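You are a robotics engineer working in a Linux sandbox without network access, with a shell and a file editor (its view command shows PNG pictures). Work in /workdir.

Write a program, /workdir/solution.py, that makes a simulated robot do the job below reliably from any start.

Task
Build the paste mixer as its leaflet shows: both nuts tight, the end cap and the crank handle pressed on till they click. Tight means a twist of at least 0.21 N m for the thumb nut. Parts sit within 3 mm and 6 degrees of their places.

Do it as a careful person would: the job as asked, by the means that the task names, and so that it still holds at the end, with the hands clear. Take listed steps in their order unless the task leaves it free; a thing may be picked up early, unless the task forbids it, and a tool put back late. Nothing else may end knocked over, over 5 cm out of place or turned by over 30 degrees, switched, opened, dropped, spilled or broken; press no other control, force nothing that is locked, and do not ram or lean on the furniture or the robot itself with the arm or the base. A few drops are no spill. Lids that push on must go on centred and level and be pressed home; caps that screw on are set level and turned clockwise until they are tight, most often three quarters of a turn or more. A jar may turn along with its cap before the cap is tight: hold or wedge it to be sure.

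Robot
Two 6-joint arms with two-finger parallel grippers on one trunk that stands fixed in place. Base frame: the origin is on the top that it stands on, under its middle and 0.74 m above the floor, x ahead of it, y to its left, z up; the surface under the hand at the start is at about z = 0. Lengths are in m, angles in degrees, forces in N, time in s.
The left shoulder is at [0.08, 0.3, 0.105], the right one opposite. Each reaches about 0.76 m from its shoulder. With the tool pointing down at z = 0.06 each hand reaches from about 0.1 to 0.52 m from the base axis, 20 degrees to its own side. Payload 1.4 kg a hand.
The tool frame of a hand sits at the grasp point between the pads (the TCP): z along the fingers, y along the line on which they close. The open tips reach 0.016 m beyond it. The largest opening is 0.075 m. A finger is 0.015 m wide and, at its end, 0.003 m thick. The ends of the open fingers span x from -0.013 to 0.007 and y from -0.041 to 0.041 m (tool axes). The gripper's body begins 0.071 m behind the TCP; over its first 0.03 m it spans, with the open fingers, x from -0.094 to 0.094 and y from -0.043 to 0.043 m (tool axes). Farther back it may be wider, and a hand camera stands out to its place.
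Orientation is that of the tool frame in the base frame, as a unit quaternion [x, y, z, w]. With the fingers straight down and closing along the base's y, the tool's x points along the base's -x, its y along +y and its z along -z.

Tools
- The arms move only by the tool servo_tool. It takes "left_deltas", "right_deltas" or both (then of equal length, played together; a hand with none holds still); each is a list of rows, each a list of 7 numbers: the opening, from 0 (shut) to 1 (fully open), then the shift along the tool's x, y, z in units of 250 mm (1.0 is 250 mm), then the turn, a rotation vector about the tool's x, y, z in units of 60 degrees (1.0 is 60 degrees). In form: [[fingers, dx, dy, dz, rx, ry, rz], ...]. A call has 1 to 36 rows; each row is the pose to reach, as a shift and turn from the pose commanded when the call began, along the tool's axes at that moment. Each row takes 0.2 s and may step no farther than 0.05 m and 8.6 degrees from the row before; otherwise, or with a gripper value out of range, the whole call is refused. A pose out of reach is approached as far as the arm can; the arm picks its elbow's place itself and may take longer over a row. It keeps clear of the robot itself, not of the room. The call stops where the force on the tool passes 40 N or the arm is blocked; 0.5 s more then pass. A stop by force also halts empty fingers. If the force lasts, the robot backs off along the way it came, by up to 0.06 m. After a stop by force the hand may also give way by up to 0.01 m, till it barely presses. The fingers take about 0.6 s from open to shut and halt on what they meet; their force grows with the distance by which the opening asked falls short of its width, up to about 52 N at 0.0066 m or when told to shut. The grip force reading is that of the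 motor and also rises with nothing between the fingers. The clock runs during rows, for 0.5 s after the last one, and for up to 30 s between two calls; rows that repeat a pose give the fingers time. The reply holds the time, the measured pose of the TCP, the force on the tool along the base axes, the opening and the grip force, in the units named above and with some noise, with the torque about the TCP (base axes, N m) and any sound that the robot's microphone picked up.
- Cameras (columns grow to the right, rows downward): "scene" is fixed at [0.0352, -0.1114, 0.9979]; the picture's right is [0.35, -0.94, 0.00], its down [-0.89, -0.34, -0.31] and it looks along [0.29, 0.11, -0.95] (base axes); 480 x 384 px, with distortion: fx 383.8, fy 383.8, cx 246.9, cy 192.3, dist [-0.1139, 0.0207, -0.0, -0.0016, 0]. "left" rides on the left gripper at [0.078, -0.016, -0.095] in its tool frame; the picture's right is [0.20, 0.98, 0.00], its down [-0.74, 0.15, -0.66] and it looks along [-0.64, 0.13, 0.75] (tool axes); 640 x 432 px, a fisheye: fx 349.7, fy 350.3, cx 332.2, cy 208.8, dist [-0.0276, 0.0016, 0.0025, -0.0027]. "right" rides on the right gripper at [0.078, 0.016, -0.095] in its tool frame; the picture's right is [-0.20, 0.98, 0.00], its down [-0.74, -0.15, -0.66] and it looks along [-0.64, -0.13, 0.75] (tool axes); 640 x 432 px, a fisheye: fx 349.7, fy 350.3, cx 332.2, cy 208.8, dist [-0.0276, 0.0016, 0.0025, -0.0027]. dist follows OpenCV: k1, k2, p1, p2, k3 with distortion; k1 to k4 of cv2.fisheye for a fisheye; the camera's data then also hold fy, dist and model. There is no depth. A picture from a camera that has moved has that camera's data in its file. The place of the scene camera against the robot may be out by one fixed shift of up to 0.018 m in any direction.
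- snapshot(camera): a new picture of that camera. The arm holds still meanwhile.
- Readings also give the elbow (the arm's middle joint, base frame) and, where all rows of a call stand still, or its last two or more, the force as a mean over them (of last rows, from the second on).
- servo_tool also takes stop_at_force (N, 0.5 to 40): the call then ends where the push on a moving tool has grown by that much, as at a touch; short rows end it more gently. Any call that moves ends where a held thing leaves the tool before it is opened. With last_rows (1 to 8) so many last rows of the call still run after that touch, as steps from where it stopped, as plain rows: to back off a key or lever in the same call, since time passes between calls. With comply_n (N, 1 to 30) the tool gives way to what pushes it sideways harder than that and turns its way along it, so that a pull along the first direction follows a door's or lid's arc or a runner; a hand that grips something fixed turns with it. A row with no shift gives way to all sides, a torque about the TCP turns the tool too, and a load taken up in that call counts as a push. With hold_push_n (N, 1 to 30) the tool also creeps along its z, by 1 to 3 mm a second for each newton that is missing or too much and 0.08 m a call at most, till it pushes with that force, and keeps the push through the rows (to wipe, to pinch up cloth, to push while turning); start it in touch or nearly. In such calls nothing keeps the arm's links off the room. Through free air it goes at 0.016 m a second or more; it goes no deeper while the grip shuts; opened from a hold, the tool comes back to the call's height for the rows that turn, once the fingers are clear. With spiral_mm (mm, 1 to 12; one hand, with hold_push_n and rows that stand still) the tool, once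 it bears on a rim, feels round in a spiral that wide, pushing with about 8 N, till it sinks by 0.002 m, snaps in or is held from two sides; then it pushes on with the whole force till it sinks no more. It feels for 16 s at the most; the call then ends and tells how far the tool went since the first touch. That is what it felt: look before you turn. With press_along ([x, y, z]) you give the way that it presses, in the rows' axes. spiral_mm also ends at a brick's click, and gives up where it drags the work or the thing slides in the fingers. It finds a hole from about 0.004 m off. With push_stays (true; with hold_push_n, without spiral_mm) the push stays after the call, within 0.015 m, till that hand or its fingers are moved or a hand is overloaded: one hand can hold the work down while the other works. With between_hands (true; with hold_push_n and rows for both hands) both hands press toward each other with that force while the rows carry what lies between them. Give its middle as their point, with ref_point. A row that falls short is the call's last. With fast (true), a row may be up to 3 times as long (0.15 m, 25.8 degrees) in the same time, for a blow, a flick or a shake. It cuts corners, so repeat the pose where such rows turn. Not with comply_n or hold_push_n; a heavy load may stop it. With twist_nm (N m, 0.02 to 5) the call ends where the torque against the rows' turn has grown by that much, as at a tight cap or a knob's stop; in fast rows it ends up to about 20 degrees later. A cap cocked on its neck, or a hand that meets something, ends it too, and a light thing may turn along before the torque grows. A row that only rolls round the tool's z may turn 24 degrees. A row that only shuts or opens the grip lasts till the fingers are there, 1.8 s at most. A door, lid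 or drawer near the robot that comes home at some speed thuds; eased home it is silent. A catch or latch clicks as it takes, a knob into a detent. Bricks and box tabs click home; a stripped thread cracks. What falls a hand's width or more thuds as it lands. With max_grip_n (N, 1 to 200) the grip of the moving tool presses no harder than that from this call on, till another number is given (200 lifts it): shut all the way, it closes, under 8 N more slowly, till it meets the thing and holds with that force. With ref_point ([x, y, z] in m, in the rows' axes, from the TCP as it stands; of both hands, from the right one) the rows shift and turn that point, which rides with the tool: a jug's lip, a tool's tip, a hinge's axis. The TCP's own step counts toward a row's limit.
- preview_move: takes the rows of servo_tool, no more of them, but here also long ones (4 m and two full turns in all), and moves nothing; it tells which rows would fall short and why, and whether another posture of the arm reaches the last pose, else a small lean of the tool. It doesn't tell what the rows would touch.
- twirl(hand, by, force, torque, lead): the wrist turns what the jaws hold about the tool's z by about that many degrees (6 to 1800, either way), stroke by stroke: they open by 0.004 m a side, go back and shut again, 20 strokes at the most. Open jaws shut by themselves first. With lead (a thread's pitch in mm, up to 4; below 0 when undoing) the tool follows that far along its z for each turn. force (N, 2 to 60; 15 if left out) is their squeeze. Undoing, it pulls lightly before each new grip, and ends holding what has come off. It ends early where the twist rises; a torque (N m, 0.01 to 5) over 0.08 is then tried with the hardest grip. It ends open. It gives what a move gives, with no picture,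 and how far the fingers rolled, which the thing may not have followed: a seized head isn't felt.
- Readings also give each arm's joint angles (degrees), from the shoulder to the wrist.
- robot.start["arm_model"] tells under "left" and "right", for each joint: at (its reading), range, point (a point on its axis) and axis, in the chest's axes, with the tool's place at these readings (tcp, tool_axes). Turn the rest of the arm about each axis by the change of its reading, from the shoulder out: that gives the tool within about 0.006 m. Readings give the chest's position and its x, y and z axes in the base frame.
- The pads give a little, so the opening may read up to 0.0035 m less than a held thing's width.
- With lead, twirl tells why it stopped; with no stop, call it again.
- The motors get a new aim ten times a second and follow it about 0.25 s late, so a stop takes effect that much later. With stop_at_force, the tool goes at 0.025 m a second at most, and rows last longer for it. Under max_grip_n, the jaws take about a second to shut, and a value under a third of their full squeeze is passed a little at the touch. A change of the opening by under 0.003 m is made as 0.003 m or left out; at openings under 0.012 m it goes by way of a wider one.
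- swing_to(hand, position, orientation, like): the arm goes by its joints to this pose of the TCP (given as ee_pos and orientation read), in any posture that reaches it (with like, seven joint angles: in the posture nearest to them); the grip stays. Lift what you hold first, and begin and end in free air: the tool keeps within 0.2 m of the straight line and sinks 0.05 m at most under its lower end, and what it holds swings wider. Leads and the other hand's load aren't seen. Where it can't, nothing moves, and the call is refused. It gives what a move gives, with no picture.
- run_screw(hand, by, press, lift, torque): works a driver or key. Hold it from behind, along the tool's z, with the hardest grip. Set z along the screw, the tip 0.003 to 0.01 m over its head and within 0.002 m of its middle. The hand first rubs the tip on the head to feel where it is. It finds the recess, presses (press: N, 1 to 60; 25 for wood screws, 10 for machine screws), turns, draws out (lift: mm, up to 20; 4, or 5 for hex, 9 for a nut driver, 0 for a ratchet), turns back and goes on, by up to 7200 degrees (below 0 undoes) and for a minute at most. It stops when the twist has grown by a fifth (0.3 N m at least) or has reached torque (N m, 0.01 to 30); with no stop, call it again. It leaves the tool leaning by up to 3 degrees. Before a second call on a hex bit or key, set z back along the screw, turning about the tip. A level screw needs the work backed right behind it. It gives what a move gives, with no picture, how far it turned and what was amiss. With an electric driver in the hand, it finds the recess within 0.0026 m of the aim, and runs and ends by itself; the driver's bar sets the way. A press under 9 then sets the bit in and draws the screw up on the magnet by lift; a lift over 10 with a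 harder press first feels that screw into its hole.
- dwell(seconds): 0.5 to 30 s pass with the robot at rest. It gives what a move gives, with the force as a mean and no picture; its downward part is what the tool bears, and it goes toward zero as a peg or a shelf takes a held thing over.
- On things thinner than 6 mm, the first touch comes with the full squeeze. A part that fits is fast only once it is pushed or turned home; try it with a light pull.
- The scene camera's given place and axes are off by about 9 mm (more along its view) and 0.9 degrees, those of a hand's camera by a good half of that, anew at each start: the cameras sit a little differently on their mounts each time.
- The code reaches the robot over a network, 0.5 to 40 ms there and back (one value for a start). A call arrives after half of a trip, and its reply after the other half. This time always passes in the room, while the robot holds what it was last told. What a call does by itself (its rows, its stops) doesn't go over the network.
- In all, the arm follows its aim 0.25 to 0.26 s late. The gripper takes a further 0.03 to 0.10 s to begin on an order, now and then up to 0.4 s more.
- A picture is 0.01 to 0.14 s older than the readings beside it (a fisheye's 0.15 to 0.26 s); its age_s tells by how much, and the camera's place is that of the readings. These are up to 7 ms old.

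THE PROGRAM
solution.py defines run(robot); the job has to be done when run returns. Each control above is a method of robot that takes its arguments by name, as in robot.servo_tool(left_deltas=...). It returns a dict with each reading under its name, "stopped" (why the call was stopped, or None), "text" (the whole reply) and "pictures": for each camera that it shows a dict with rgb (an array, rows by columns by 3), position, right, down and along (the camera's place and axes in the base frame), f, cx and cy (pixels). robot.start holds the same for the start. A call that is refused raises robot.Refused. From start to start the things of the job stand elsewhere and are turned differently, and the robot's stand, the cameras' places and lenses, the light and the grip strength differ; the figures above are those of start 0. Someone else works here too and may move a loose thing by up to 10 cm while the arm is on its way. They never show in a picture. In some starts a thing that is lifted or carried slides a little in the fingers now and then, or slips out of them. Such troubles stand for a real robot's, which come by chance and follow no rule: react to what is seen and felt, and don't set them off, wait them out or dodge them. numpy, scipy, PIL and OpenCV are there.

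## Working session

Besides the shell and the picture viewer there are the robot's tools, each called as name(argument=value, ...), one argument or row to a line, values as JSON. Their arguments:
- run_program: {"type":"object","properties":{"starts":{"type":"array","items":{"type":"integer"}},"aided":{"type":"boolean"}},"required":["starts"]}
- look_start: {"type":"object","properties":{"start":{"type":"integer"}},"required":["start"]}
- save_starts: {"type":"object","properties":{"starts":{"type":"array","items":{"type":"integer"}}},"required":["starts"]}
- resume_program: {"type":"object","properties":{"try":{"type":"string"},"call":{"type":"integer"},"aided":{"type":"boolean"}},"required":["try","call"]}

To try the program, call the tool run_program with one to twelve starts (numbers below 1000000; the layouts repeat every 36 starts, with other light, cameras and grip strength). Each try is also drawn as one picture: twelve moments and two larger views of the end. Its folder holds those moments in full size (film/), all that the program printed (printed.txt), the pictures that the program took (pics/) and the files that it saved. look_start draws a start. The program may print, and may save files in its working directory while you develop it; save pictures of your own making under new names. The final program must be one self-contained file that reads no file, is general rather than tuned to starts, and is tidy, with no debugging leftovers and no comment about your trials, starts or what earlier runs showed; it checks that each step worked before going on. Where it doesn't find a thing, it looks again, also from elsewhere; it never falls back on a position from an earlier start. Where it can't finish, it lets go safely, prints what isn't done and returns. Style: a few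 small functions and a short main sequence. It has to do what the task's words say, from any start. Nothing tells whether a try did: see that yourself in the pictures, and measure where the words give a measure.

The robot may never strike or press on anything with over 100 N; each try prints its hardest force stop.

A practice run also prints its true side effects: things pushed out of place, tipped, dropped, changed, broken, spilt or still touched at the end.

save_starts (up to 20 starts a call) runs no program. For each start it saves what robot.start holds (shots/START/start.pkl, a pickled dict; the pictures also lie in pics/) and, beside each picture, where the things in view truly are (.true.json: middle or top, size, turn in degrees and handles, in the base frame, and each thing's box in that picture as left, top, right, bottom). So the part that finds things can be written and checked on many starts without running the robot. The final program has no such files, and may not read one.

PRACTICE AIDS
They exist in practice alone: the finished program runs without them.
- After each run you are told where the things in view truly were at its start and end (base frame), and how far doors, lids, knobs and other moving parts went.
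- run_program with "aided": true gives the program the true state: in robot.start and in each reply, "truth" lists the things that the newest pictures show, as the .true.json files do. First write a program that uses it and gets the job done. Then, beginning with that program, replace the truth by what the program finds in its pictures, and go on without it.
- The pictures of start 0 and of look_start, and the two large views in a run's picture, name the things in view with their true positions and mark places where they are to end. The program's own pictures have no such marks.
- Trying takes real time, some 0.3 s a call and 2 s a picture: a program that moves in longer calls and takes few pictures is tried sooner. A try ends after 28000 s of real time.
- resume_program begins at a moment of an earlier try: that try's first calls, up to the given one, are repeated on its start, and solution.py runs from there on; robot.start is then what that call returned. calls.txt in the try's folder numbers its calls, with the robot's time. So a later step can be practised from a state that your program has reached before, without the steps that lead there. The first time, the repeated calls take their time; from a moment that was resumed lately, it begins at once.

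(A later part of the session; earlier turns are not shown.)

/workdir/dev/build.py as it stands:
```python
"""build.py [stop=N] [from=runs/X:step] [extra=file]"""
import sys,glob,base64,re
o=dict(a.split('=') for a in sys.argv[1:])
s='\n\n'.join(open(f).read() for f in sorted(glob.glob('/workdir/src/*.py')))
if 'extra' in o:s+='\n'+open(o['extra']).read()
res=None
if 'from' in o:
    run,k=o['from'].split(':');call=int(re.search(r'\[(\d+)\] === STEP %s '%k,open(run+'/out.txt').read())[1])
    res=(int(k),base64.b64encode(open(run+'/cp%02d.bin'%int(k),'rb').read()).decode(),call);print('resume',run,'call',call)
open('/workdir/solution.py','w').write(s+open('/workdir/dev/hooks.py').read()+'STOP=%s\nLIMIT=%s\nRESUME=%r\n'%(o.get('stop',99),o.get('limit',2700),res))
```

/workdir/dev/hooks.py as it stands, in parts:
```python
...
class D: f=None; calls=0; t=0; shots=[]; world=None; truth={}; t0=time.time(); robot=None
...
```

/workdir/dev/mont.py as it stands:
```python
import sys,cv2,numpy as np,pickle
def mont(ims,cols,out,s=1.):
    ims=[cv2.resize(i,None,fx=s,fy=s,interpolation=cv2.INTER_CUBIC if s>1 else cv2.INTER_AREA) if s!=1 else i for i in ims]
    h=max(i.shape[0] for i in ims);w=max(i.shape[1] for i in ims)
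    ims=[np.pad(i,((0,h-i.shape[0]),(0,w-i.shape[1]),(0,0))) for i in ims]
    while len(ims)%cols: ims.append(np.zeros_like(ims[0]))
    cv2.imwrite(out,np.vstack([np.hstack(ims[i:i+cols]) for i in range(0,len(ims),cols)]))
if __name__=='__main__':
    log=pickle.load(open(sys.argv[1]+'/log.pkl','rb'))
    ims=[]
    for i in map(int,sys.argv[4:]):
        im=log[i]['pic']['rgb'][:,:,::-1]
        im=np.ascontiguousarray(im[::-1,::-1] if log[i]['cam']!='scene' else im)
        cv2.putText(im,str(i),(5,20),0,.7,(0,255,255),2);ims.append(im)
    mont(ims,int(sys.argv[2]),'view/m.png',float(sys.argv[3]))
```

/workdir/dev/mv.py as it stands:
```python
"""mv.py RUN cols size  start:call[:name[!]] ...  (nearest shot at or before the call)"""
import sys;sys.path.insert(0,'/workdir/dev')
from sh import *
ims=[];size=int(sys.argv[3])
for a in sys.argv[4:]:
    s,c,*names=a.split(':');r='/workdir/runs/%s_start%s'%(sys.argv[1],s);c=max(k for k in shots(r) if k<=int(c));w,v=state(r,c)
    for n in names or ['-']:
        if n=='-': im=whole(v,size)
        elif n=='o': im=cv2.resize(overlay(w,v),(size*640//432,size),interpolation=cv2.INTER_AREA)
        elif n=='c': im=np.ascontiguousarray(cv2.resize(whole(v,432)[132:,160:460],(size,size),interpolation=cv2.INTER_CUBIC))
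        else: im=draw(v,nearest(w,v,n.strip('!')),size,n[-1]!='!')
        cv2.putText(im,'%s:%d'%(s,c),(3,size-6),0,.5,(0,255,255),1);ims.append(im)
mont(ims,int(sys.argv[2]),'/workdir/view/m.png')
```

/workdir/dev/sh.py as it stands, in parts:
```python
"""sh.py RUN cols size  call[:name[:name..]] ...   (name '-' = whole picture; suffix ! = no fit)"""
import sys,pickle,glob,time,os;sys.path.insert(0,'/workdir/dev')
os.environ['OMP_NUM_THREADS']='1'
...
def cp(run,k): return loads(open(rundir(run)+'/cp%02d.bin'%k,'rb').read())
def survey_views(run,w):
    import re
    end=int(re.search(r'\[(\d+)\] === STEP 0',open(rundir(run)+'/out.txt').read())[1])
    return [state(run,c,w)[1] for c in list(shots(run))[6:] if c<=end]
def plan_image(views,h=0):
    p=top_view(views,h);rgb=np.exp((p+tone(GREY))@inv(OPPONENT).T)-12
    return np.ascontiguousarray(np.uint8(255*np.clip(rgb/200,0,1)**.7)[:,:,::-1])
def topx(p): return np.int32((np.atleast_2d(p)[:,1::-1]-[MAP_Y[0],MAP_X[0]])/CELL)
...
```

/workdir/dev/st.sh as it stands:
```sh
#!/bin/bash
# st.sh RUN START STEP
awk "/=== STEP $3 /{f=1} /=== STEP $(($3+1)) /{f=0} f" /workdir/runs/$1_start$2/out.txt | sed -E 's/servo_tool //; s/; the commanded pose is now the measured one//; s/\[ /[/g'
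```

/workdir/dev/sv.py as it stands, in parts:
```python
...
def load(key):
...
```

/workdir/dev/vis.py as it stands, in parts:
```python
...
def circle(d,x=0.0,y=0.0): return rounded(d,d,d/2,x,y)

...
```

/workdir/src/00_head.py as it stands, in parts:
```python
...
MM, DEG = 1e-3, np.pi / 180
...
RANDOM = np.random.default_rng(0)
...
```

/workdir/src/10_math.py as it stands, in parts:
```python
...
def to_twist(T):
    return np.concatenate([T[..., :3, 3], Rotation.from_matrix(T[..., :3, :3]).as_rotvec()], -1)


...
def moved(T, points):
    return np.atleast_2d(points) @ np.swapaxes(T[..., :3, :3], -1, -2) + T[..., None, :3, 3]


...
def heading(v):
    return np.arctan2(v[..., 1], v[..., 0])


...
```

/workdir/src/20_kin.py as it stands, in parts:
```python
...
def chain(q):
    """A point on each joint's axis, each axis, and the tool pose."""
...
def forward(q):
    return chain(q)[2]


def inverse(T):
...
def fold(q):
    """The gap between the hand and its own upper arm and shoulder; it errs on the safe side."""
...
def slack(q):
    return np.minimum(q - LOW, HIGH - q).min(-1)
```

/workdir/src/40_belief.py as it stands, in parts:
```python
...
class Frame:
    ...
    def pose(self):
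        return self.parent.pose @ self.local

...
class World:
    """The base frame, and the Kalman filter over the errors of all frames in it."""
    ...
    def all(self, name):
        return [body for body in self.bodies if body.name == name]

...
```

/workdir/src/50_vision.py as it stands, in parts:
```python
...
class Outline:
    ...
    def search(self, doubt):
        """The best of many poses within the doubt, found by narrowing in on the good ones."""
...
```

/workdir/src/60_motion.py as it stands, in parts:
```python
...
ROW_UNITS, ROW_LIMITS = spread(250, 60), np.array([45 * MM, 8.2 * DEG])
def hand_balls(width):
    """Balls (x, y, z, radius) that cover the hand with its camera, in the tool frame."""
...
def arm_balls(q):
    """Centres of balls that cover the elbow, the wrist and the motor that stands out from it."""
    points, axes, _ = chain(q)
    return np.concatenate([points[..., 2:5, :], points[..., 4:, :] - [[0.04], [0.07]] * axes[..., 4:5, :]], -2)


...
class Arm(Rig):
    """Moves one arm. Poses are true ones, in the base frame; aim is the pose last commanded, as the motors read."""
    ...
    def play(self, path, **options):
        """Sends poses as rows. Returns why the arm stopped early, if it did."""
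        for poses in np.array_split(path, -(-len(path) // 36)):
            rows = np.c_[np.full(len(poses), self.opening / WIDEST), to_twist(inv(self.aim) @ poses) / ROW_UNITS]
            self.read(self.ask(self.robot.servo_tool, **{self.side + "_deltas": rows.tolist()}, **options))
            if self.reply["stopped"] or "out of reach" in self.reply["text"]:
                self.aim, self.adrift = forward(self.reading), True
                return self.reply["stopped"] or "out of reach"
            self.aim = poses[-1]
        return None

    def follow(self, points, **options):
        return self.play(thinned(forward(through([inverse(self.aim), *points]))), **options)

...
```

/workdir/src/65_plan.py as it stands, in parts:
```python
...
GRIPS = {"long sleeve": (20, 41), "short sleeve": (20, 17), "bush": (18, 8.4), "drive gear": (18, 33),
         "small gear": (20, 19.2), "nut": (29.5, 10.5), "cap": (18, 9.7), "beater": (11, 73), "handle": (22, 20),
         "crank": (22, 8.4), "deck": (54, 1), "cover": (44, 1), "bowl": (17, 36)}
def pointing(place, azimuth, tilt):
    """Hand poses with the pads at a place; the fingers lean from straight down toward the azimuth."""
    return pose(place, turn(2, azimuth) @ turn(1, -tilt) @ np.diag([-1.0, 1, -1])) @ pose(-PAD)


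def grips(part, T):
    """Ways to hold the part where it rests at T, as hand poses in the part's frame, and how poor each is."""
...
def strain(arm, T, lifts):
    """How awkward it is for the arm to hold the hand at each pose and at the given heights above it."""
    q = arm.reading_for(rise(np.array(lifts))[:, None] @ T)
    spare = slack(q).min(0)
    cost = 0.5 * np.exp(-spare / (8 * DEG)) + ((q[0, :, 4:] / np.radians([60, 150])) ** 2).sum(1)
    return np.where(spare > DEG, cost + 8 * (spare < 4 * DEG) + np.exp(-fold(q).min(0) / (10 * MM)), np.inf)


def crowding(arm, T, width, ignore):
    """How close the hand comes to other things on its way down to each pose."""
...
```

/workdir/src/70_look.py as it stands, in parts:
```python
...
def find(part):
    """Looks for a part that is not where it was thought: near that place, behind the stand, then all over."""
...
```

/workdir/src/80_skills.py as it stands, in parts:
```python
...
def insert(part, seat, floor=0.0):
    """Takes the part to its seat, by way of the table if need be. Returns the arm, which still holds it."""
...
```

```bash
cd /workdir && cat > /tmp/a.py <<'E'
import sys;sys.path.insert(0,'/workdir/dev')
from sh import *
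R=[]
for f in glob.glob('/workdir/runs/02[34]*/plays.pkl'):
    last=None
    for c,side,aim,q,F,stop,text in pickle.load(open(f,'rb')):
        root=pose([.06,.3 if side=='left' else -.3,.105]);p,a,T=chain(q);p=moved(root,p);T=root@T
        hb=hand_balls(.03);hp=moved(T,hb[:,:3]);d=norm(hp[:,:2],axis=1)-hb[:,3]
        seg=lambda i:norm(np.linspace(p[i],p[i+1],20)[:,:2],axis=1).min()
        ab=moved(root,arm_balls(q))
        bad='meet the robot' in text
        r=np.array([d.min(),hp[d.argmin(),2],seg(1),seg(2),seg(3),norm(ab[3:,:2],axis=1).min(),fold(q)])/MM
        if (bad or min(r[0]+30,*r[2:6])<100 or r[6]<-35) and (last is None or norm(r-last[0])>15 or bad!=last[1]):
            R.append((bad,f.split('/')[-2][1:],c,side,np.int32(r)));last=r,bad
        if bad and c in(306,197,1013):print(text[text.find('out of reach')-50:][:400])
for r in sorted(R,key=lambda r:(r[0],r[4][0])):print(*r)
E
python3 /tmp/a.py; python3 dev/mv.py 024 3 340 12:308 19:196 23:1015 21:600 21:596 21:620
```

```text
7]
right_elbow: [0.079, -0.173, 0.346]
right hand out of reach, approached as far as the arm can: row 1 (row 1: the arm would meet the robot's body; short by 0.007 m and 0.0 degrees)
right joints allow a turn about the tool's z of: [20.0, 0.0]
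chest position: [-0.0001, -0.0001, 0.1051]
chest axes: [[1.0, 0.0, 0.0], [0.0, 1.0, 0.0], [0.0, 0.0, 1.0]]
]
right_elbow: [0.071, -0.1591, 0.339]
right hand out of reach, approached as far as the arm can: row 1 (row 1: the arm would meet the robot's body; short by 0.008 m and 0.0 degrees)
right joints allow a turn about the tool's z of: [100.0, -130.0]
chest position: [0.0, -0.0001, 0.1049]
chest axes: [[1.0, 0.0, 0.0], [0.0, 1.0, 0.0], [0.0, 0.0, 1.0]]
]
right_elbow: [0.061, -0.3951, 0.343]
right hand out of reach, approached as far as the arm can: row 1 (row 1: the arm would meet the robot's body; short by 0.005 m and 0.0 degrees)
right joints allow a turn about the tool's z of: [0.0, -90.0]
chest position: [0.0, 0.0001, 0.1049]
chest axes: [[1.0, 0.0, 0.0], [0.0, 1.0, 0.0], [0.0, 0.0, 1.0]]
False 24_start12 384 right [ 29 193 288 147 146 152 107]
False 23_start3 340 left [ 30 171 196 142 183 211 152]
False 23_start3 343 left [ 30 146 194 142 182 210 155]
False 23_start3 360 left [ 30 145 195 142 181 209 149]
False 23_start3 370 left [ 30 166 193 141 183 211 149]
False 24_start12 352 right [ 31 194 288 147 147 152 108]
False 24_start12 334 right [ 32 175 288 151 150 155 106]
False 24_start12 351 right [ 32 171 288 150 150 155 106]
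False 23_start3 345 left [ 32 168 195 143 185 213 153]
False 24_start12 366 right [ 33 174 288 152 151 156 105]
False 24_start12 383 right [ 33 167 288 151 150 155 104]
False 24_start12 320 right [ 36 156 187  99 125 152  84]
False 24_start12 387 right [ 38 233 286 160 139  94  77]
False 24_start12 414 right [ 39 112 185 103 126 153  86]
False 24_start12 415 right [ 39 133 185 103 127 154  88]
False 24_start12 397 right [ 40 141 190 103 127 154  90]
False 24_start12 302 right [ 41 139 191 105 128 154  90]
False 24_start12 319 right [ 42 133 190 105 128 155  92]
False 24_start19 378 left [ 43 130 249 104 105 116 122]
False 24_start20 987 left [ 44 153 288 178 160 137  26]
False 24_start19 365 left [ 44 133 251 106 107 118 120]
False 24_start19 369 left [ 44 108 246 105 105 115 118]
False 24_start19 377 left [ 44  94 240 105 105 115 118]
False 24_start12 418 right [ 45 240 242 125 131 149  59]
False 24_start12 434 left [ 45 148 242 156 161 174 127]
False 24_start20 983 left [ 45 180 288 179 160 138  19]
False 24_start20 1000 left [ 46 181 288 180 161 137  18]
False 24_start12 442 left [ 47 173 248 158 163 177 127]
False 24_start15 560 left [ 47 136 159  61 121 179 172]
False 24_start23 1012 right [ 48 156 286 156 139  82 -58]
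False 24_start23 1029 right [ 48 156 286 156 139  82 -58]
False 24_start12 430 left [ 49 176 251 160 164 177 123]
False 24_start15 551 left [ 49 113 158  62 120 178 178]
False 23_start1 1270 left [ 49 152 287 136 131 133  35]
False 24_start23 1030 right [ 49 182 286 154 139  82 -42]
False 24_start12 355 right [ 50 247 288 146 146 153  57]
False 24_start15 547 left [ 51 141 161  64 121 179 173]
False 23_start1 1267 left [ 51 177 288 138 133 134  37]
False 23_start9 159 right [ 52 141 259  99  99 123  91]
False 23_start9 165 right [ 52 165 264  99  99 123  93]
False 24_start14 803 left [ 54 120 287 122 120 120  47]
False 23_start9 156 right [ 54 167 266 102 102 125  91]
False 24_start18 559 left [ 54 130 280 131 130 135  54]
False 23_start1 1279 left [ 54 177 288 137 133 136  41]
False 24_start18 555 left [ 55 159 287 132 132 137  62]
False 24_start18 569 left [ 55 154 284 131 131 136  61]
False 23_start6 288 left [ 55 145 287 121 119 124  46]
False 23_start6 291 left [ 55 119 281 120 118 124  46]
False 23_start6 297 left [ 55 144 287 120 119 124  47]
False 24_start14 799 left [ 56 146 287 123 121 121  50]
False 24_start14 813 left [ 56 141 287 122 121 121  49]
False 24_start12 426 right [ 57 229 287 175 155 115  63]
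False 24_start20 969 left [ 58 198 292 222 222 223  37]
False 24_start20 504 left [ 59 170 151  45 116 166 145]
False 24_start16 636 left [ 60 134 180  91 131 182 159]
False 24_start12 323 right [ 60 237 252 149 156 172  72]
False 23_start1 201 right [ 60 162 162  55 113 164 141]
False 24_start12 619 right [ 61 138 178 124 174 218 201]
False 24_start20 508 left [ 61 143 152  45 114 165 160]
False 24_start19 190 right [ 61 145 178  82 124 187 209]
False 24_start16 626 left [ 62 111 178  92 131 182 159]
False 24_start12 633 right [ 62 139 180 126 176 219 200]
False 23_start1 193 right [ 62 140 164  57 110 161 153]
False 24_start12 623 right [ 63 113 177 125 175 219 208]
False 24_start20 517 left [ 63 167 150  46 119 168 146]
False 24_start19 194 right [ 63 118 174  82 125 189 211]
False 24_start19 208 right [ 63 136 170  82 131 194 209]
False 24_start20 980 left [ 64 258 289 170 170 164  24]
False 23_start1 190 right [ 64 170 164  59 114 165 142]
False 24_start19 207 right [ 64 115 173  82 127 190 212]
False 24_start16 622 left [ 65 140 184  95 132 183 159]
False 24_start12 359 right [ 66 134 288 176 160 141  38]
False 24_start18 425 right [ 67  89 211 123 142 181 205]
False 24_start18 426 right [ 67  74 208 123 141 180 206]
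False 24_start18 434 right [ 68  92 213 122 140 179 206]
False 24_start18 432 right [ 69  60 205 122 140 180 211]
False 24_start18 442 left [ 69 128 259  94  94  91  92]
False 24_start18 438 left [ 70 155 286  96  96  86  85]
False 24_start18 450 left [ 70 115 251  94  94  92  92]
False 24_start18 451 left [ 72 152 269  95  95  93  93]
False 24_start14 455 left [ 74 151 165  82 136 189 163]
False 24_start14 445 left [ 75 130 167  83 133 187 175]
False 23_start1 608 left [ 75 154 235  99 103 144 137]
False 24_start14 441 left [ 76 157 170  84 133 186 163]
False 23_start1 611 left [ 76 128 227  97 103 145 140]
False 24_start22 226 right [ 77 152 180  65 105 153 165]
False 23_start1 619 left [ 79 151 231  99 105 148 142]
False 24_start22 213 right [ 80 158 183  66 104 153 167]
False 24_start22 217 right [ 80 132 178  66 104 154 170]
False 24_start23 259 right [130 153 162  96 154 203 202]
False 24_start23 245 right [132 163 168  98 151 201 205]
False 24_start23 255 right [132 123 162  95 151 201 220]
False 24_start23 249 right [133 137 164  96 151 202 215]
True 24_start12 338 right [ 32 171 288 150 149 155 106]
True 24_start12 370 right [ 33 168 288 151 150 155 104]
True 24_start12 401 right [ 39 132 188 103 127 154  92]
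True 24_start12 404 right [ 40 113 185 103 127 153  87]
True 24_start12 306 right [ 41 134 190 104 128 154  92]
True 24_start23 1013 right [ 48 156 286 156 140  82 -58]
True 24_start19 197 right [ 63 116 174  82 126 189 211]
```

View /workdir/view/m.png

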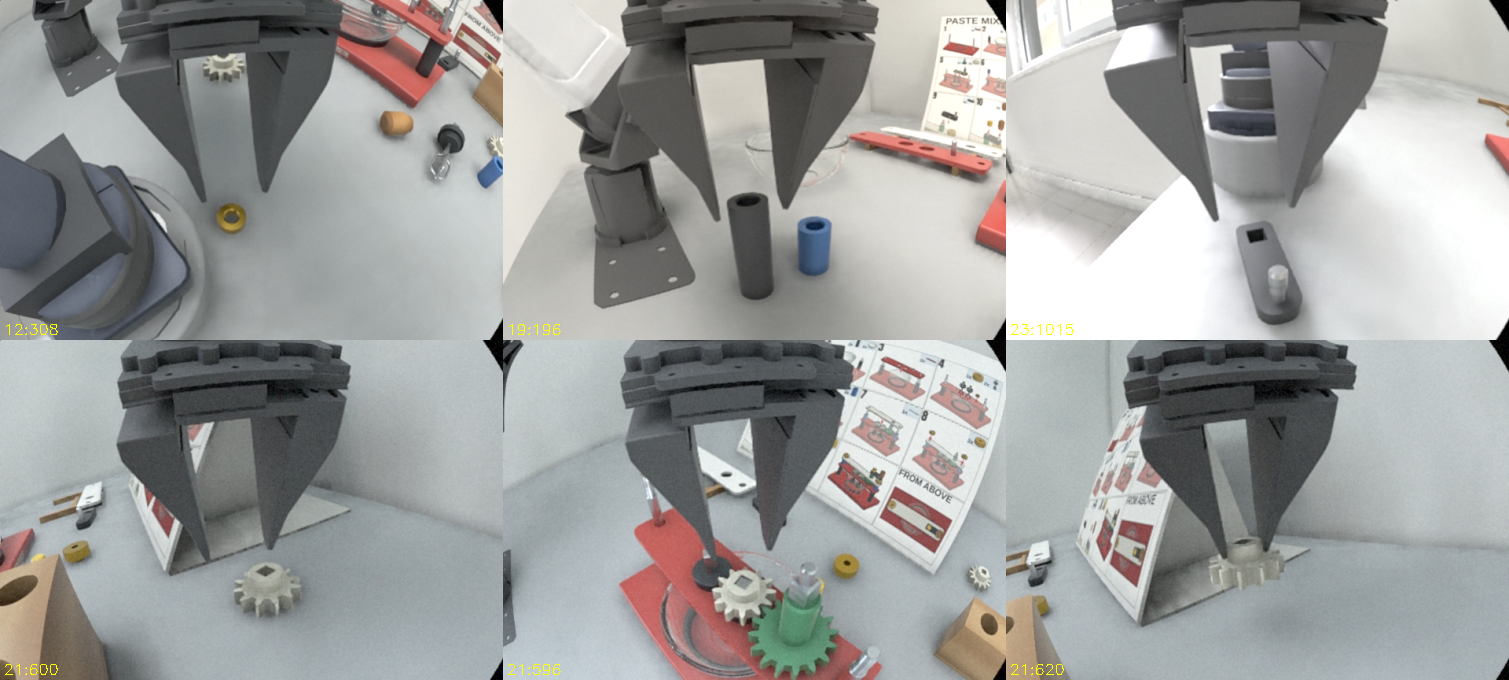

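```bash
cd /workdir && f(){ dev/st.sh 024 $1 $2 | grep -v " rub \|seen\|tighten\|jolt" | cut -c1-140 | sed -E 's/\[[-0-9. ]{20,}\] w/w/' | head -$3; }; f 23 14 16; f 14 15 26; f 21 9 30 | tail -24; f 19 5 16; f 20 17 14
```

```text
[796] === STEP 14 nut t 876 real 1324 cpu 45
[796] plan nut right cost 1.6 2 tilt 20
[815] gripped nut width 28.7 off [-1.2 0.8 -0.6] | err [323.1 -33.3 -112.9] tilt 0/0
[818] held 0.96 w 28.7 mixer 0.68 | err [321.4 -33. -74. ] tilt 0/0
[822] held 0.98 w 28.7 mixer 0.63 | err [208.2 -3.5 21.7] tilt 0/0
[828] held 1.00 w 28.7 mixer 0.45 | err [207. -0.3 22.8] tilt 0/0
[833] sunk [0.5 -0.3 18.4] twist 0 [-0.9, 0.5, 5.0] | err [207.7 0.2 18.4] tilt 1/0
[840] sunk [7.5 -6.9 15.2] twist 0 [1.4, 1.6, 3.5] | err [202.8 8.1 15.2] tilt 3/0
[853] held 0.94 w 28.7 mixer 0.60 | err [198.7 5.5 15.5] tilt 3/0
[855] sunk [8.5 -2.8 14.9] twist 0 [2.8, 2.8, 5.9] | err [200.8 4.6 14.9] tilt 2/0
[868] held 1.00 w 28.7 mixer 0.62 | err [198.9 2. 15.4] tilt 2/0
[870] sunk [8.8 -1. 15.2] twist 0 [1.6, 2.4, 4.9] | err [200. 2.9 15.2] tilt 2/0
[883] held 1.00 w 28.7 mixer 0.62 | err [199. 1.8 15.4] tilt 2/0
[885] sunk [8.7 -1. 15.2] twist 0 [1.0, 2.7, 3.4] | err [200.2 2.9 15.2] tilt 3/0
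[895] SETBACK the nut does not go down
[908] plan nut right cost 1.4 2 tilt 20
[989] === STEP 15 crank t 1091 real 1914 cpu 53
[989] plan crank left cost 2.5 2 tilt 20
[1003] gripped crank width 21.1 off [-0.5 -0.2 -0.3] | err [0.3 0.3 0.1] tilt 0/0 dyaw -1
[1006] held 0.96 w 21.1 mixer 0.73 | err [0.8 0.7 0.4] tilt 1/1 dyaw -0
[1010] held 0.92 w 21.1 mixer 0.68 | err [0.9 0.8 1. ] tilt 0/0 dyaw -0
[1010] parent 0.45 [61.4 -0.2 14. 0. -0. -0.2] | err [0.5 0.8 1.1] tilt 0/0 dyaw -22
[1014] held 0.89 w 21.1 mixer 0.70 | err [1.8 0.5 0.7] tilt 0/0 dyaw -0
[1014] parent 0.49 [61.4 -0.3 14. 0. -0. -0.2] | err [0.5 0.8 1.1] tilt 0/0 dyaw -22
[1022] sunk [0.7 0.2 10.4] twist 0 [0.9, -0.8, 4.4] | err [0.9 2.1 0.3] tilt 1/1 dyaw 0
[1035] held 0.90 w 21.1 mixer 0.69 | err [0.8 1.3 0.3] tilt 0/0 dyaw -0
[1041] sunk [1.3 -0.1 10.3] twist -3 [1.4, -1.0, 4.1] | err [1.6 0.6 0.1] tilt 1/1 dyaw -0
[1054] held 0.96 w 21.1 mixer 0.66 | err [0.7 1.2 0.6] tilt 0/0 dyaw -0
[1059] sunk [0.5 0.6 10.3] twist 3 [0.0, -0.2, 3.9] | err [0.6 1.5 0.2] tilt 1/1 dyaw -0
[1072] held 0.86 w 21.1 mixer 0.73 | err [1.3 1.5 0.3] tilt 0/0 dyaw -0
[1076] sunk [0.4 -0.2 10.1] twist -7 [0.8, -0.1, 5.0] | err [0.9 2. -0. ] tilt 1/1 dyaw -0
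[1089] held 0.85 w 21.1 mixer 0.68 | err [1.5 0.9 0.6] tilt 0/0 dyaw -0
[1092] sunk [1.4 -0.8 10.1] twist 7 [0.7, -0.3, 3.7] | err [1.3 0.7 -0.1] tilt 1/1 dyaw -0
[1105] held 0.84 w 21.1 mixer 0.80 | err [0.8 1.2 0.4] tilt 0/0 dyaw -0
[1109] sunk [0.4 -0.6 10.4] twist -14 [0.4, -0.9, 6.2] | err [0.8 2.1 0.1] tilt 1/1 dyaw 0
[1122] held 0.81 w 21.1 mixer 0.81 | err [1.3 1.2 0.7] tilt 0/0 dyaw -0
[1127] sunk [0.5 -0.4 9.3] twist 14 [1.1, -0.1, 4.7] | err [0.6 1.4 0.4] tilt 1/1 dyaw -0
[1131] sunk [0.1 -0.6 -0.8] twist 14 [-2.3, 3.5, -2.1] | err [1.4 1.2 0.8] tilt 0/1 dyaw -0
[1135] FITTED crank 0.91 [0.5 0.2 -0.8 0.3 2.8 14.6] | err [1.4 1.3 -0.2] tilt 3/3 dyaw 0
[596] plan small gear right cost 1.8 2 tilt 30
[602] SETBACK something is in the arm's way
[602] plan small gear right cost 4.5 2 tilt 40
[616] square ['0.65', '0.66', '0.60'] | err [1.6 -0.7 -0.3] tilt 0/0 dyaw -1
[617] gripped small gear width 18.9 off [1.6 0.1 0.7] | err [2.5 -1.8 1.8] tilt 0/1 dyaw 32
[620] held 0.69 w 18.5 mixer 1.00 | err [2.4 -1.6 0.9] tilt 0/1 dyaw 32
[624] held 0.62 w 18.5 mixer 0.96 | err [1.7 -0.9 1. ] tilt 0/1 dyaw 32
[624] parent 0.94 [-18.2 0.2 -50.1 0.2 -0.1 60.5] | err [-0.4 -0.2 -1.6] tilt 0/0 dyaw 0
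[628] held 0.65 w 18.5 mixer 0.95 | err [1.6 -0.9 0.7] tilt 0/1 dyaw 32
[628] parent 0.93 [-18.2 0.1 -50.1 0.2 -0.1 60.4] | err [-0.3 -0.3 -1.6] tilt 0/0 dyaw 0
[631] sunk [4.8 -0.4 18.7] twist 0 [1.3, 1.3, 4.1] | err [1. -1.2 0.6] tilt 2/2 dyaw 32
[644] held 0.69 w 18.5 mixer 0.97 | err [1.4 -1.2 0.9] tilt 1/1 dyaw 31
[649] sunk [3.6 -0.1 18.7] twist -5 [0.8, 1.3, 1.7] | err [0.8 -2.1 0.6] tilt 2/1 dyaw 32
[662] held 0.72 w 18.5 mixer 0.95 | err [1.1 -0.4 0.9] tilt 1/1 dyaw 31
[665] sunk [4.4 0.5 18. ] twist 5 [0.4, 1.5, 1.9] | err [0.9 -1.2 -0.1] tilt 2/1 dyaw 31
[678] held 0.65 w 18.5 mixer 1.00 | err [0.3 -0.8 0.7] tilt 1/2 dyaw 31
[683] sunk [3.5 -0.5 18.4] twist -12 [1.6, 1.2, 1.7] | err [0.1 -1.7 0.3] tilt 1/1 dyaw 32
[696] held 0.73 w 18.5 mixer 0.93 | err [0.4 -0.9 1.5] tilt 1/1 dyaw 31
[700] sunk [6.1 1.3 18.1] twist 12 [3.2, 2.4, 4.7] | err [0.1 -0.1 -0. ] tilt 2/2 dyaw 31
[713] held 0.78 w 18.5 mixer 1.00 | err [0.4 -0.3 0.6] tilt 1/1 dyaw 32
[718] sunk [3.3 -0. 18.5] twist -21 [1.1, 1.5, 2.4] | err [0. -1.2 0.4] tilt 2/1 dyaw 31
[731] held 0.66 w 18.5 mixer 0.81 | err [0.7 -0.7 0.8] tilt 2/1 dyaw 31
[737] sunk [1.1 0. 0.1] twist 21 [0.5, 0.4, 2.3] | err [-0.2 -0.1 -0. ] tilt 1/1 dyaw 31
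[741] FITTED small gear 1.14 [1.4 -0.1 0.1 0.1 -0.3 20.7] | err [-0.4 0.2 -0.1] tilt 1/0 dyaw 31
[363] === STEP 5 beater t 386 real 515 cpu 31
[363] plan beater left cost 4.1 2 tilt 78
[377] gripped beater width 6.8 off [-0.4 1.3 -1.6] | err [-1.3 -0.7 -1.2] tilt 83/84 dyaw 0
[380] held 0.81 w 6.8 mixer 1.00 | err [-0.4 -1. -1.3] tilt 82/84 dyaw -4
[384] held 0.82 w 6.8 mixer 1.00 | err [4.4 3.9 3. ] tilt 0/2 dyaw -0
[389] held 0.83 w 6.8 mixer 1.00 | err [3.9 4.4 3. ] tilt 0/2 dyaw -0
[397] sunk [2.7 -2.1 55. ] twist 0 [-0.6, 1.6, 2.0] | err [5.8 3.2 3.2] tilt 1/1 dyaw -0
[410] held 0.87 w 6.8 mixer 1.00 | err [5.4 3.6 3.1] tilt 1/2 dyaw -1
[415] sunk [3.8 -0.9 54.1] twist 0 [0.0, -0.3, 1.9] | err [4.4 4.9 3.3] tilt 1/2 dyaw 0
[428] held 0.85 w 6.8 mixer 1.00 | err [4.4 4.6 2.5] tilt 0/3 dyaw -0
[435] sunk [2.5 -1.6 54. ] twist 0 [0.1, -0.1, 1.3] | err [5.5 3.4 2.2] tilt 1/2 dyaw -0
[448] held 0.79 w 6.8 mixer 1.00 | err [2.3 2.1 -0.9] tilt 1/3 dyaw -0
[461] sunk [4.4 -2.1 1. ] twist 0 [-0.8, 0.6, 1.3] | err [3.2 1.9 -0.8] tilt 1/1 dyaw -0
[465] FITTED beater 0.52 [2.7 -1.3 -1.1 -0.2 -0.9 -0.2] | err [2. 0.9 -2.9] tilt 1/0 dyaw -0
[1041] === STEP 17 handle t 1132 real 1829 cpu 57
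[1041] plan handle left cost 2.9 2 tilt 45
[1057] gripped handle width 20.9 off [-0.8 -0.4 0.2] | -
[1060] held 0.93 w 20.9 mixer 0.97 | -
[1064] held 0.91 w 20.9 mixer 0.83 | -
[1064] parent 0.93 [-1.6 -0.1 49. -0. -0.2 -0.6] | err [0.6 0.8 2.4] tilt 1/3 dyaw 0
[1070] held 0.93 w 20.9 mixer 0.88 | -
[1070] parent 0.85 [-1.8 -0.2 49. -0.1 -0.2 -0.7] | err [0.4 0.7 2.4] tilt 1/3 dyaw 0
[1078] sunk [1.2 -2.3 18.1] twist 0 [-0.2, -2.3, 2.9] | -
[1091] held 0.88 w 20.9 mixer 0.76 | -
[1098] sunk [1.2 0.1 17.9] twist 0 [0.1, 0.2, 2.2] | -
[1109] sunk [1.2 -2.3 0.6] twist 0 [0.8, -1.6, 1.6] | -
[1113] FITTED handle 0.66 [-0.5 -3.5 1.4 -1.2 -1.2 0.2] | -
[1113] press left cost 1.5 tilt 20 [0. 5.4 4.1 6.7 -0.1 0.2]
```

```bash
cd /workdir && cat > /tmp/a.py <<'E'
import sys;sys.path.insert(0,'/workdir/dev')
from sh import *
ims=[]
for s,k,name in((17,5,'beater'),(12,15,'crank'),(15,15,'crank'),(23,15,'crank')):
    r='024_start%d'%s;w=cp(r,k)
    for p in w.all(name):
        T=p.pose;print(s,name,p.centre,heading(T[:3,2 if name=='beater' else 0])/DEG,'base',w.all('base')[0].centre,'leaf',w.all('leaflet')[0].pose[:3,3])
        held,cost=grips(p,T)
        for a in w.arms:
            st=strain(a,T@held,[0,.04]);cr=crowding(a,T@held,(GRIPS[name][0]+11)*MM,[p]);print('  ',a.side,len(held),np.isfinite(st).sum(),np.isfinite(cr).sum(),(cost+st+cr).min())
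    im=plan_image(survey_views(r,w),.008)[:,100:520]
    for p in w.all(name):cv2.circle(im,tuple(topx(p.centre)[0]-[100,0]),22,(0,255,0),1)
    ims.append(np.ascontiguousarray(cv2.resize(im[::-1,::-1],None,fx=1.5,fy=1.5)))
mont(ims,2,'/workdir/view/m.png')
E
python3 /tmp/a.py; grep -h -A1 " square" runs/024*/out.txt | grep -v "^--" | paste - - | sed -E "s/\| err.*dyaw (\S+)\s.*gripped (\S+).*dyaw/\1 \2/" | tr -d "',"
```

```text
17 beater [ 0.5  -0.    0.01] 159.4186281669826 base [0.36 0.13 0.07] leaf [0.58 0.14 0.  ]
   left 126 27 20 inf
   right 126 51 20 inf
17 beater [ 0.17 -0.11  0.01] 71.06456407025132 base [0.36 0.13 0.07] leaf [0.58 0.14 0.  ]
   left 126 40 98 1.294415394154597
   right 126 52 101 2.006989711741414
12 crank [ 0.5  -0.04  0.02] -11.22509372816323 base [0.37 0.08 0.07] leaf [0.56 0.08 0.  ]
   left 36 6 1 inf
   right 36 9 1 inf
15 crank [ 0.54 -0.15  0.02] 98.8428793759033 base [0.36 0.13 0.07] leaf [0.57 0.14 0.  ]
   left 36 0 20 inf
   right 36 0 26 inf
23 crank [ 0.04 -0.12  0.02] -57.928654458381864 base [ 0.33 -0.    0.07] leaf [ 0.58 -0.02  0.  ]
   left 36 12 2 inf
   right 36 18 8 368.3181768723519
[593] square [-0.01 0.07 0.18 0.20] -0 drive -23
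[631] square [0.67 0.53 0.51] -0 small -0
[666] square [0.78 0.67 0.67] -1 small -1
[453] square [0.20 0.15 0.20 0.23] 0 drive -22
[491] square [0.82 0.61 0.58] -0 small -0
[528] square [0.75 0.51 0.56] 0 small 0
[485] square [0.47 0.35 0.28 0.36] 0 drive 0
[520] square [0.75 0.60 0.61] 1 small 1
[558] square [0.85 0.63 0.61] -0 small 0
[470] square [0.61 0.35 0.34 0.48] 0 drive 0
[503] square [0.77 0.48 0.48] -0 small -0
[538] square [0.87 0.67 0.60] 0 small -0
[495] square [0.59 0.29 0.36 0.46] -0 drive -0
[529] square [0.92 0.55 0.56] 0 small 0
[567] square [0.62 0.48 0.45] -0 small -0
[549] square [0.48 0.24 0.29 0.39] -0 drive -0
[588] square [0.83 0.55 0.56] -0 small -0
[623] square [0.40 0.35 0.21] 1 small 1
[515] square [0.30 0.15 0.13 0.26] -0 drive -0
[552] square [0.73 0.53 0.53] -0 small -0
[590] square [0.66 0.50 0.58] -1 small 0
[538] square [0.58 0.36 0.31 0.47] -0 drive -0
[574] square [0.83 0.59 0.54] -1 small -1
[616] square [0.65 0.66 0.60] -1 small 32
[449] square [0.78 0.56 0.40 0.41] 0 drive 0
[487] square [0.83 0.65 0.61] 0 small 0
[524] square [0.77 0.62 0.64] 0 small -0
[466] square [0.47 0.17 0.29 0.38] -0 drive -0
[506] square [0.00 0.00 0.00] 1 small 1
[543] square [0.80 0.54 0.59] 0 small 0
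```

View /workdir/view/m.png

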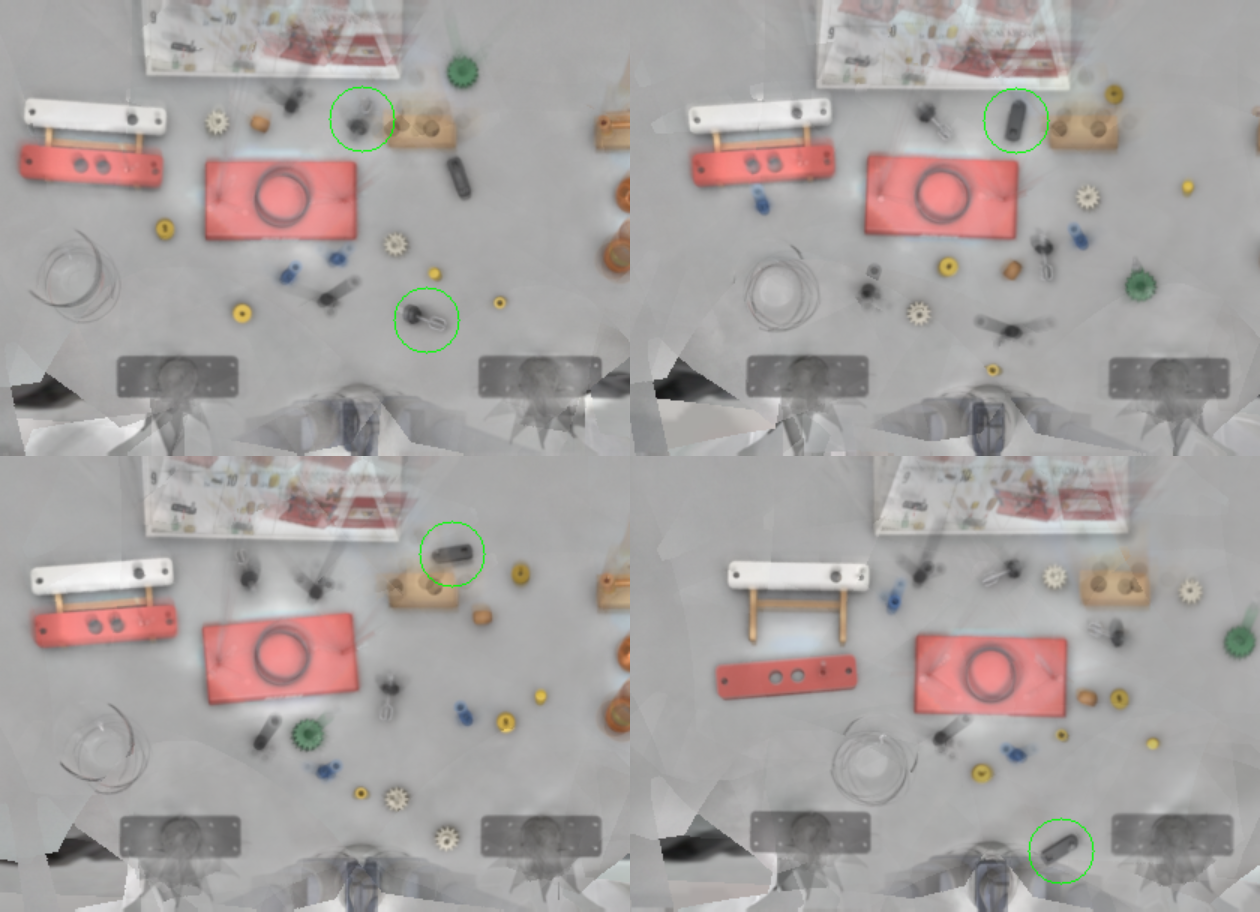

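```bash
cd /workdir && grep -l preview_move dev/*.py; f=$(grep -l preview_move dev/*.py | tail -1); cat $f | head -40; ls -d runs/0[01]* | tr '\n' ' '
```

```text
runs/003_start0 runs/004_start3 runs/004_start7 runs/004_start8 runs/005_start8 runs/006_start0 runs/006_start1 runs/006_start10 runs/006_start11 runs/006_start13 runs/006_start18 runs/006_start23 runs/006_start3 runs/006_start5 runs/006_start6 runs/006_start7 runs/006_start8 runs/007_start8 runs/008_start8 runs/009_start8 runs/010_start8 runs/011_start8 runs/012_start8 runs/013_start8 runs/014_start8 runs/015_start8 runs/016_start8 runs/017_start8 runs/018_start8 runs/019_start8 
```

```bash
cd /workdir && cat > dev/e6.py <<'E'
def run(robot):
    world = World()
    for side in ("left", "right"): Arm(world, robot, side)
    out=[]
    for arm in world.arms:
        arm.opening=.03
        arm.follow([np.radians([0, 5, 70, 75, 0, 0]), np.radians([-45, -10, 100, 80, 0, 0]) * arm.mirror])
        n=400000;a=RANDOM.uniform(-2,2,n);r=RANDOM.uniform(.08,.2,n)
        T=pointing(np.c_[r*np.cos(a),r*np.sin(a),RANDOM.uniform(.005,.08,n)],RANDOM.uniform(0,7,n),RANDOM.uniform(-40,60,n)*DEG)
        q=inverse(inv(arm.root)@T);ok=slack(q)>3*DEG;T,q=T[ok][:20000],q[ok][:20000]
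        hb=hand_balls(.03);d=(norm(moved(T,hb[:,:3])[...,:2],axis=-1)-hb[:,3]).min(1)
        for i in np.flatnonzero((d>.02)&(d<.085)&(fold(q)>-.07))[:450]:
            P=forward(np.linspace(inverse(arm.aim),q[i],7)[1:])
            rows=np.c_[np.full(len(P),.4),to_twist(inv(arm.aim)@P)/ROW_UNITS]
            try:t=robot.r.preview_move(**{arm.side+'_deltas':rows.tolist()})['text']
            except robot.Refused as e:t='REF '+str(e)
            out.append((arm.side,q[i],t))
            if time.time()-D.t0>(400 if arm.side=='left' else 800):break
        arm.follow([np.radians([25, -40, 112, 84, 0, 0]) * arm.mirror])
    pickle.dump(out,open('prev.pkl','wb'))
E
python3 dev/build.py extra=dev/e6.py
```

```text
(no output)
```

run_program(
  starts=[12],
  aided=true,
)

```text
start 12: the program ran to its end; ended at 33 s after 904 calls; force stops 0; side effects: none; picture: runs/025_start12/film.png
truly, at the start (base frame, m): mixer base middle [0.361, 0.081, 0.066], turned -92.0 degrees; mixer bowl middle [0.204, 0.352, 0.024], turned 0.0 degrees; gear deck middle [0.41, 0.376, 0.025], turned -86.0 degrees; gear cover middle [0.491, 0.383, 0.015], turned -86.0 degrees; long sleeve middle [0.139, -0.039, 0.028], turned 21.0 degrees; short sleeve middle [0.345, 0.378, 0.015], turned -15.0 degrees; beater middle [0.486, 0.094, 0.013], turned 137.0 degrees; small gear middle [0.363, -0.162, 0.01], turned 58.0 degrees; long sleeve middle [0.205, 0.201, 0.028], turned -160.0 degrees; short sleeve middle [0.291, -0.151, 0.015], turned 104.0 degrees; beater middle [0.261, -0.093, 0.013], turned 95.0 degrees; small gear middle [0.168, 0.117, 0.01], turned -77.0 degrees; drive gear middle [0.216, -0.251, 0.035], turned 61.0 degrees; crank arm middle [0.491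, -0.041, 0.015], turned -11.0 degrees; thumb nut middle [0.533, -0.205, 0.007], turned 64.0 degrees; end cap middle [0.381, -0.328, 0.007], turned -171.0 degrees
truly, at the end (base frame, m): mixer base middle [0.361, 0.081, 0.066], turned -92.0 degrees; mixer bowl middle [0.204, 0.352, 0.024], turned 0.0 degrees; gear deck middle [0.41, 0.376, 0.025], turned -86.0 degrees; gear cover middle [0.491, 0.383, 0.015], turned -86.0 degrees; long sleeve middle [0.139, -0.039, 0.028], turned 21.0 degrees; short sleeve middle [0.345, 0.378, 0.015], turned -15.0 degrees; beater middle [0.486, 0.094, 0.013], turned 137.0 degrees; small gear middle [0.363, -0.162, 0.01], turned 58.0 degrees; long sleeve middle [0.205, 0.201, 0.028], turned -160.0 degrees; short sleeve middle [0.291, -0.151, 0.015], turned 104.0 degrees; beater middle [0.261, -0.093, 0.013], turned 95.0 degrees; small gear middle [0.168, 0.117, 0.01], turned -77.0 degrees; drive gear middle [0.216, -0.251, 0.035], turned 61.0 degrees; crank arm middle [0.491, -0.041, 0.015], turned -11.0 degrees; thumb nut middle [0.533, -0.205, 0.007], turned 64.0 degrees; end cap middle [0.381, -0.328, 0.007], turned -171.0 degrees
```

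```bash
cd /workdir && python3 - <<'E'
import pickle,glob,re,collections
o=pickle.load(open(sorted(glob.glob('runs/*/prev.pkl'))[-1],'rb'));print(len(o))
for t,n in collections.Counter(re.sub(r'[\d.]+(, )?','',x[2]) for x in o).most_common(8):print(n,t[:400])
print([x[2] for x in o if 'meet' in x[2]][:2])
E
```

```text
900
720 every row is in reach
32 right hand would fall short: row  (row : the arm would meet the robot's body; short by  m and  degrees; another posture of the arm reaches the last pose)
31 right hand would fall short: row  (row : the arm would meet the robot's body; short by  m and  degrees; no clear posture reaches the last pose from here; it does with the tool turned by [-] degrees about the base axes)
21 left hand would fall short: row  (row : the arm would meet the robot's body; short by  m and  degrees; another posture of the arm reaches the last pose)
19 left hand would fall short: row  (row : the arm would meet the robot's body; short by  m and  degrees; no clear posture reaches the last pose from here; it does with the tool turned by [--] degrees about the base axes)
18 left hand would fall short: row  (row : the arm would meet the robot's body; short by  m and  degrees; no clear posture reaches the last pose from here; it does with the tool turned by [-] degrees about the base axes)
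12 left hand would fall short: row  (row : the arm would meet the robot's body; short by  m and  degrees; no clear posture reaches the last pose from here; it does with the tool turned by [---] degrees about the base axes)
11 left hand would fall short: row  (row : the arm would meet the robot's body; short by  m and  degrees; no clear posture reaches the last pose from here; it does with the tool turned by [] degrees about the base axes)
["left hand would fall short: row 6 (row 6: the arm would meet the robot's body; short by 0.013 m and 4.0 degrees; no clear posture reaches the last pose from here; it does with the tool turned by [-5.0, 14.0, 1.0] degrees about the base axes)", "left hand would fall short: row 5, 6 (row 5: the arm would meet the robot's body; short by 0.034 m and 23.0 degrees; another posture of the arm reaches the last pose)"]
```

```bash
cd /workdir && grep -h " square" runs/02[0-3]*/out.txt | sed -E "s/\| err.*dyaw//" | tr -d "'," | tr '\n' ';'; cat > /tmp/a.py <<'E'
import sys;sys.path.insert(0,'/workdir/dev')
from sh import *
import re
from scipy.optimize import minimize
o=pickle.load(open('/workdir/runs/025_start12/prev.pkl','rb'))
q=np.array([x[1] for x in o]);bad=np.array([bool(re.search(r'6 \(',x[2])) and 'meet' in x[2] for x in o]);root=pose(np.array([[.06,.3 if x[0]=='left' else -.3,.105] for x in o]))
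T=root@forward(q);hb=hand_balls(.03);P=np.concatenate([moved(T,hb[:,:3]),np.array([moved(r,b) for r,b in zip(root,arm_balls(q))])],1);R=np.r_[hb[:,3],.06,[.042]*4]
f=fold(q);print(bad.sum())
for lo in range(-70,10,10):
    m=(f>lo*MM)&(f<(lo+10)*MM);print(lo,m.sum(),bad[m].mean().round(2),end='; ')
m=f>-.03;P,bad,T=P[m],bad[m],T[m]
def gap(p):
    d=norm(P[...,:2]-p[:2]*MM,axis=-1)
    return np.minimum((d-R-p[2]*MM).min(1),(np.hypot(np.maximum(d-p[3]*MM,0),np.maximum(P[...,2]-p[4]*MM,0))-R).min(1))/MM
loss=lambda p:np.logaddexp(0,gap(p)*np.where(bad,1,-1)/2).sum()
for p0 in([0,0,30,55,60.],[0,0,35,50,100.]):
    r=minimize(loss,p0,method='Powell');g=gap(r.x);print('\n',r.x,r.fun,((g<0)!=bad).sum(),np.sort(g[bad])[-15:],np.sort(g[~bad])[:15])
d=norm(P[...,:2],axis=-1)-R;k=d.argmin(1);L=np.vstack([hb[:,:3],np.zeros((5,3))])/MM
for b in np.unique(k):
    m=k==b;print(b,L[b].round(),m.sum(),'ok min',(np.sort(d.min(1)[m&~bad])[:3]/MM).round(),'bad max',(np.sort(d.min(1)[m&bad])[-4:]/MM).round())
E
python3 /tmp/a.py
```

```text
[398] square [0.40 0.35 0.25 0.18]  -0;[428] square [0.83 0.64 0.61]  0;[455] square [0.89 0.60 0.59]  -0;[584] square [0.56 0.59 0.66 0.33]  1;[617] square [0.65 0.46 0.55]  1;[829] square [0.38 0.56 0.49]  0;[945] square [0.40 0.47 0.47]  0;[1035] square [0.62 0.62 0.62]  0;[1247] square [0.63 0.83 0.63]  -29;[420] square [0.27 0.36 0.42 0.49]  23;[449] square [0.73 0.63 0.62]  0;[591] square [0.80 0.58 0.55]  1;[419] square [0.65 0.66 0.49 0.41]  -0;[447] square [0.84 0.65 0.68]  -0;[723] square [0.59 0.40 0.35 0.44]  -0;[750] square [0.74 0.62 0.62]  -0;[954] square [0.81 0.54 0.52]  -1;[1153] square [0.72 0.60 0.59]  -1;[1356] square [0.66 0.64 0.60]  -0;[1477] square [0.83 0.65 0.61]  -1;[397] square [0.25 0.02 0.14 0.19]  -1;[392] square [0.35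 0.29 0.22 0.20]  1;[417] square [0.86 0.55 0.53]  0;[449] square [0.80 0.51 0.52]  0;179
-70 7 0.57; -60 10 0.0; -50 6 0.17; -40 16 0.25; -30 17 0.29; -20 25 0.2; -10 36 0.11; 0 35 0.11; 
 [-88.62   7.07  44.8  116.08  48.87] 403.37436992530115 84 [ 8.88  9.6   9.94 12.78 14.24 15.45 17.17 20.07 22.39 29.11 29.71 35.34 40.17 58.82 59.52] [-23.34 -23.   -23.   -16.48 -14.09 -13.24 -11.89 -10.07  -9.02  -8.66  -8.43  -7.93  -6.72  -6.69  -6.54]

 [-93.48   7.23  47.99 121.95  44.57] 399.71325849948204 87 [ 8.45  8.86  9.3  11.08 12.69 14.93 15.36 18.51 24.05 30.44 33.56 36.36 39.5  58.82 60.64] [-25.29 -23.   -20.51 -18.84 -15.53 -13.26 -12.43 -12.29 -11.45  -7.61  -6.28  -6.06  -5.93  -5.93  -5.77]
0 [ -6. -33. -84.] 58 ok min [21. 21. 22.] bad max [67. 69. 76. 76.]
2 [ -6.  33. -84.] 69 ok min [23. 24. 27.] bad max [52. 63. 64. 77.]
3 [-32. -33. -82.] 13 ok min [38. 45. 56.] bad max [33. 44. 53. 57.]
5 [-32.  33. -82.] 26 ok min [21. 21. 25.] bad max [34. 37. 51. 63.]
6 [-58. -33. -80.] 19 ok min [24. 26. 33.] bad max [31. 53. 66.]
8 [-58.  33. -80.] 18 ok min [22. 23. 26.] bad max [41.]
9 [-84. -33. -78.] 67 ok min [23. 23. 26.] bad max [31. 43. 60. 65.]
10 [-84.   0. -78.] 16 ok min [20. 28. 28.] bad max [51.]
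11 [-84.  33. -78.] 79 ok min [22. 25. 25.] bad max [57. 57. 65. 70.]
13 [  86.   12. -105.] 126 ok min [21. 21. 21.] bad max [44. 44. 50. 51.]
14 [  86.  -12. -105.] 115 ok min [21. 22. 22.] bad max [40. 43. 48. 49.]
18 [-4. 16. 14.] 2 ok min [63. 79.] bad max []
122 [0. 0. 0.] 39 ok min [23. 32. 45.] bad max [68. 68. 69. 73.]
123 [0. 0. 0.] 44 ok min [ 3. 10. 13.] bad max [33. 41. 47. 70.]
124 [0. 0. 0.] 4 ok min [40. 57. 58.] bad max [14.]
125 [0. 0. 0.] 8 ok min [ 1.  2. 21.] bad max [11. 14.]
126 [0. 0. 0.] 158 ok min [-18. -12. -11.] bad max [40. 48. 56. 57.]
```

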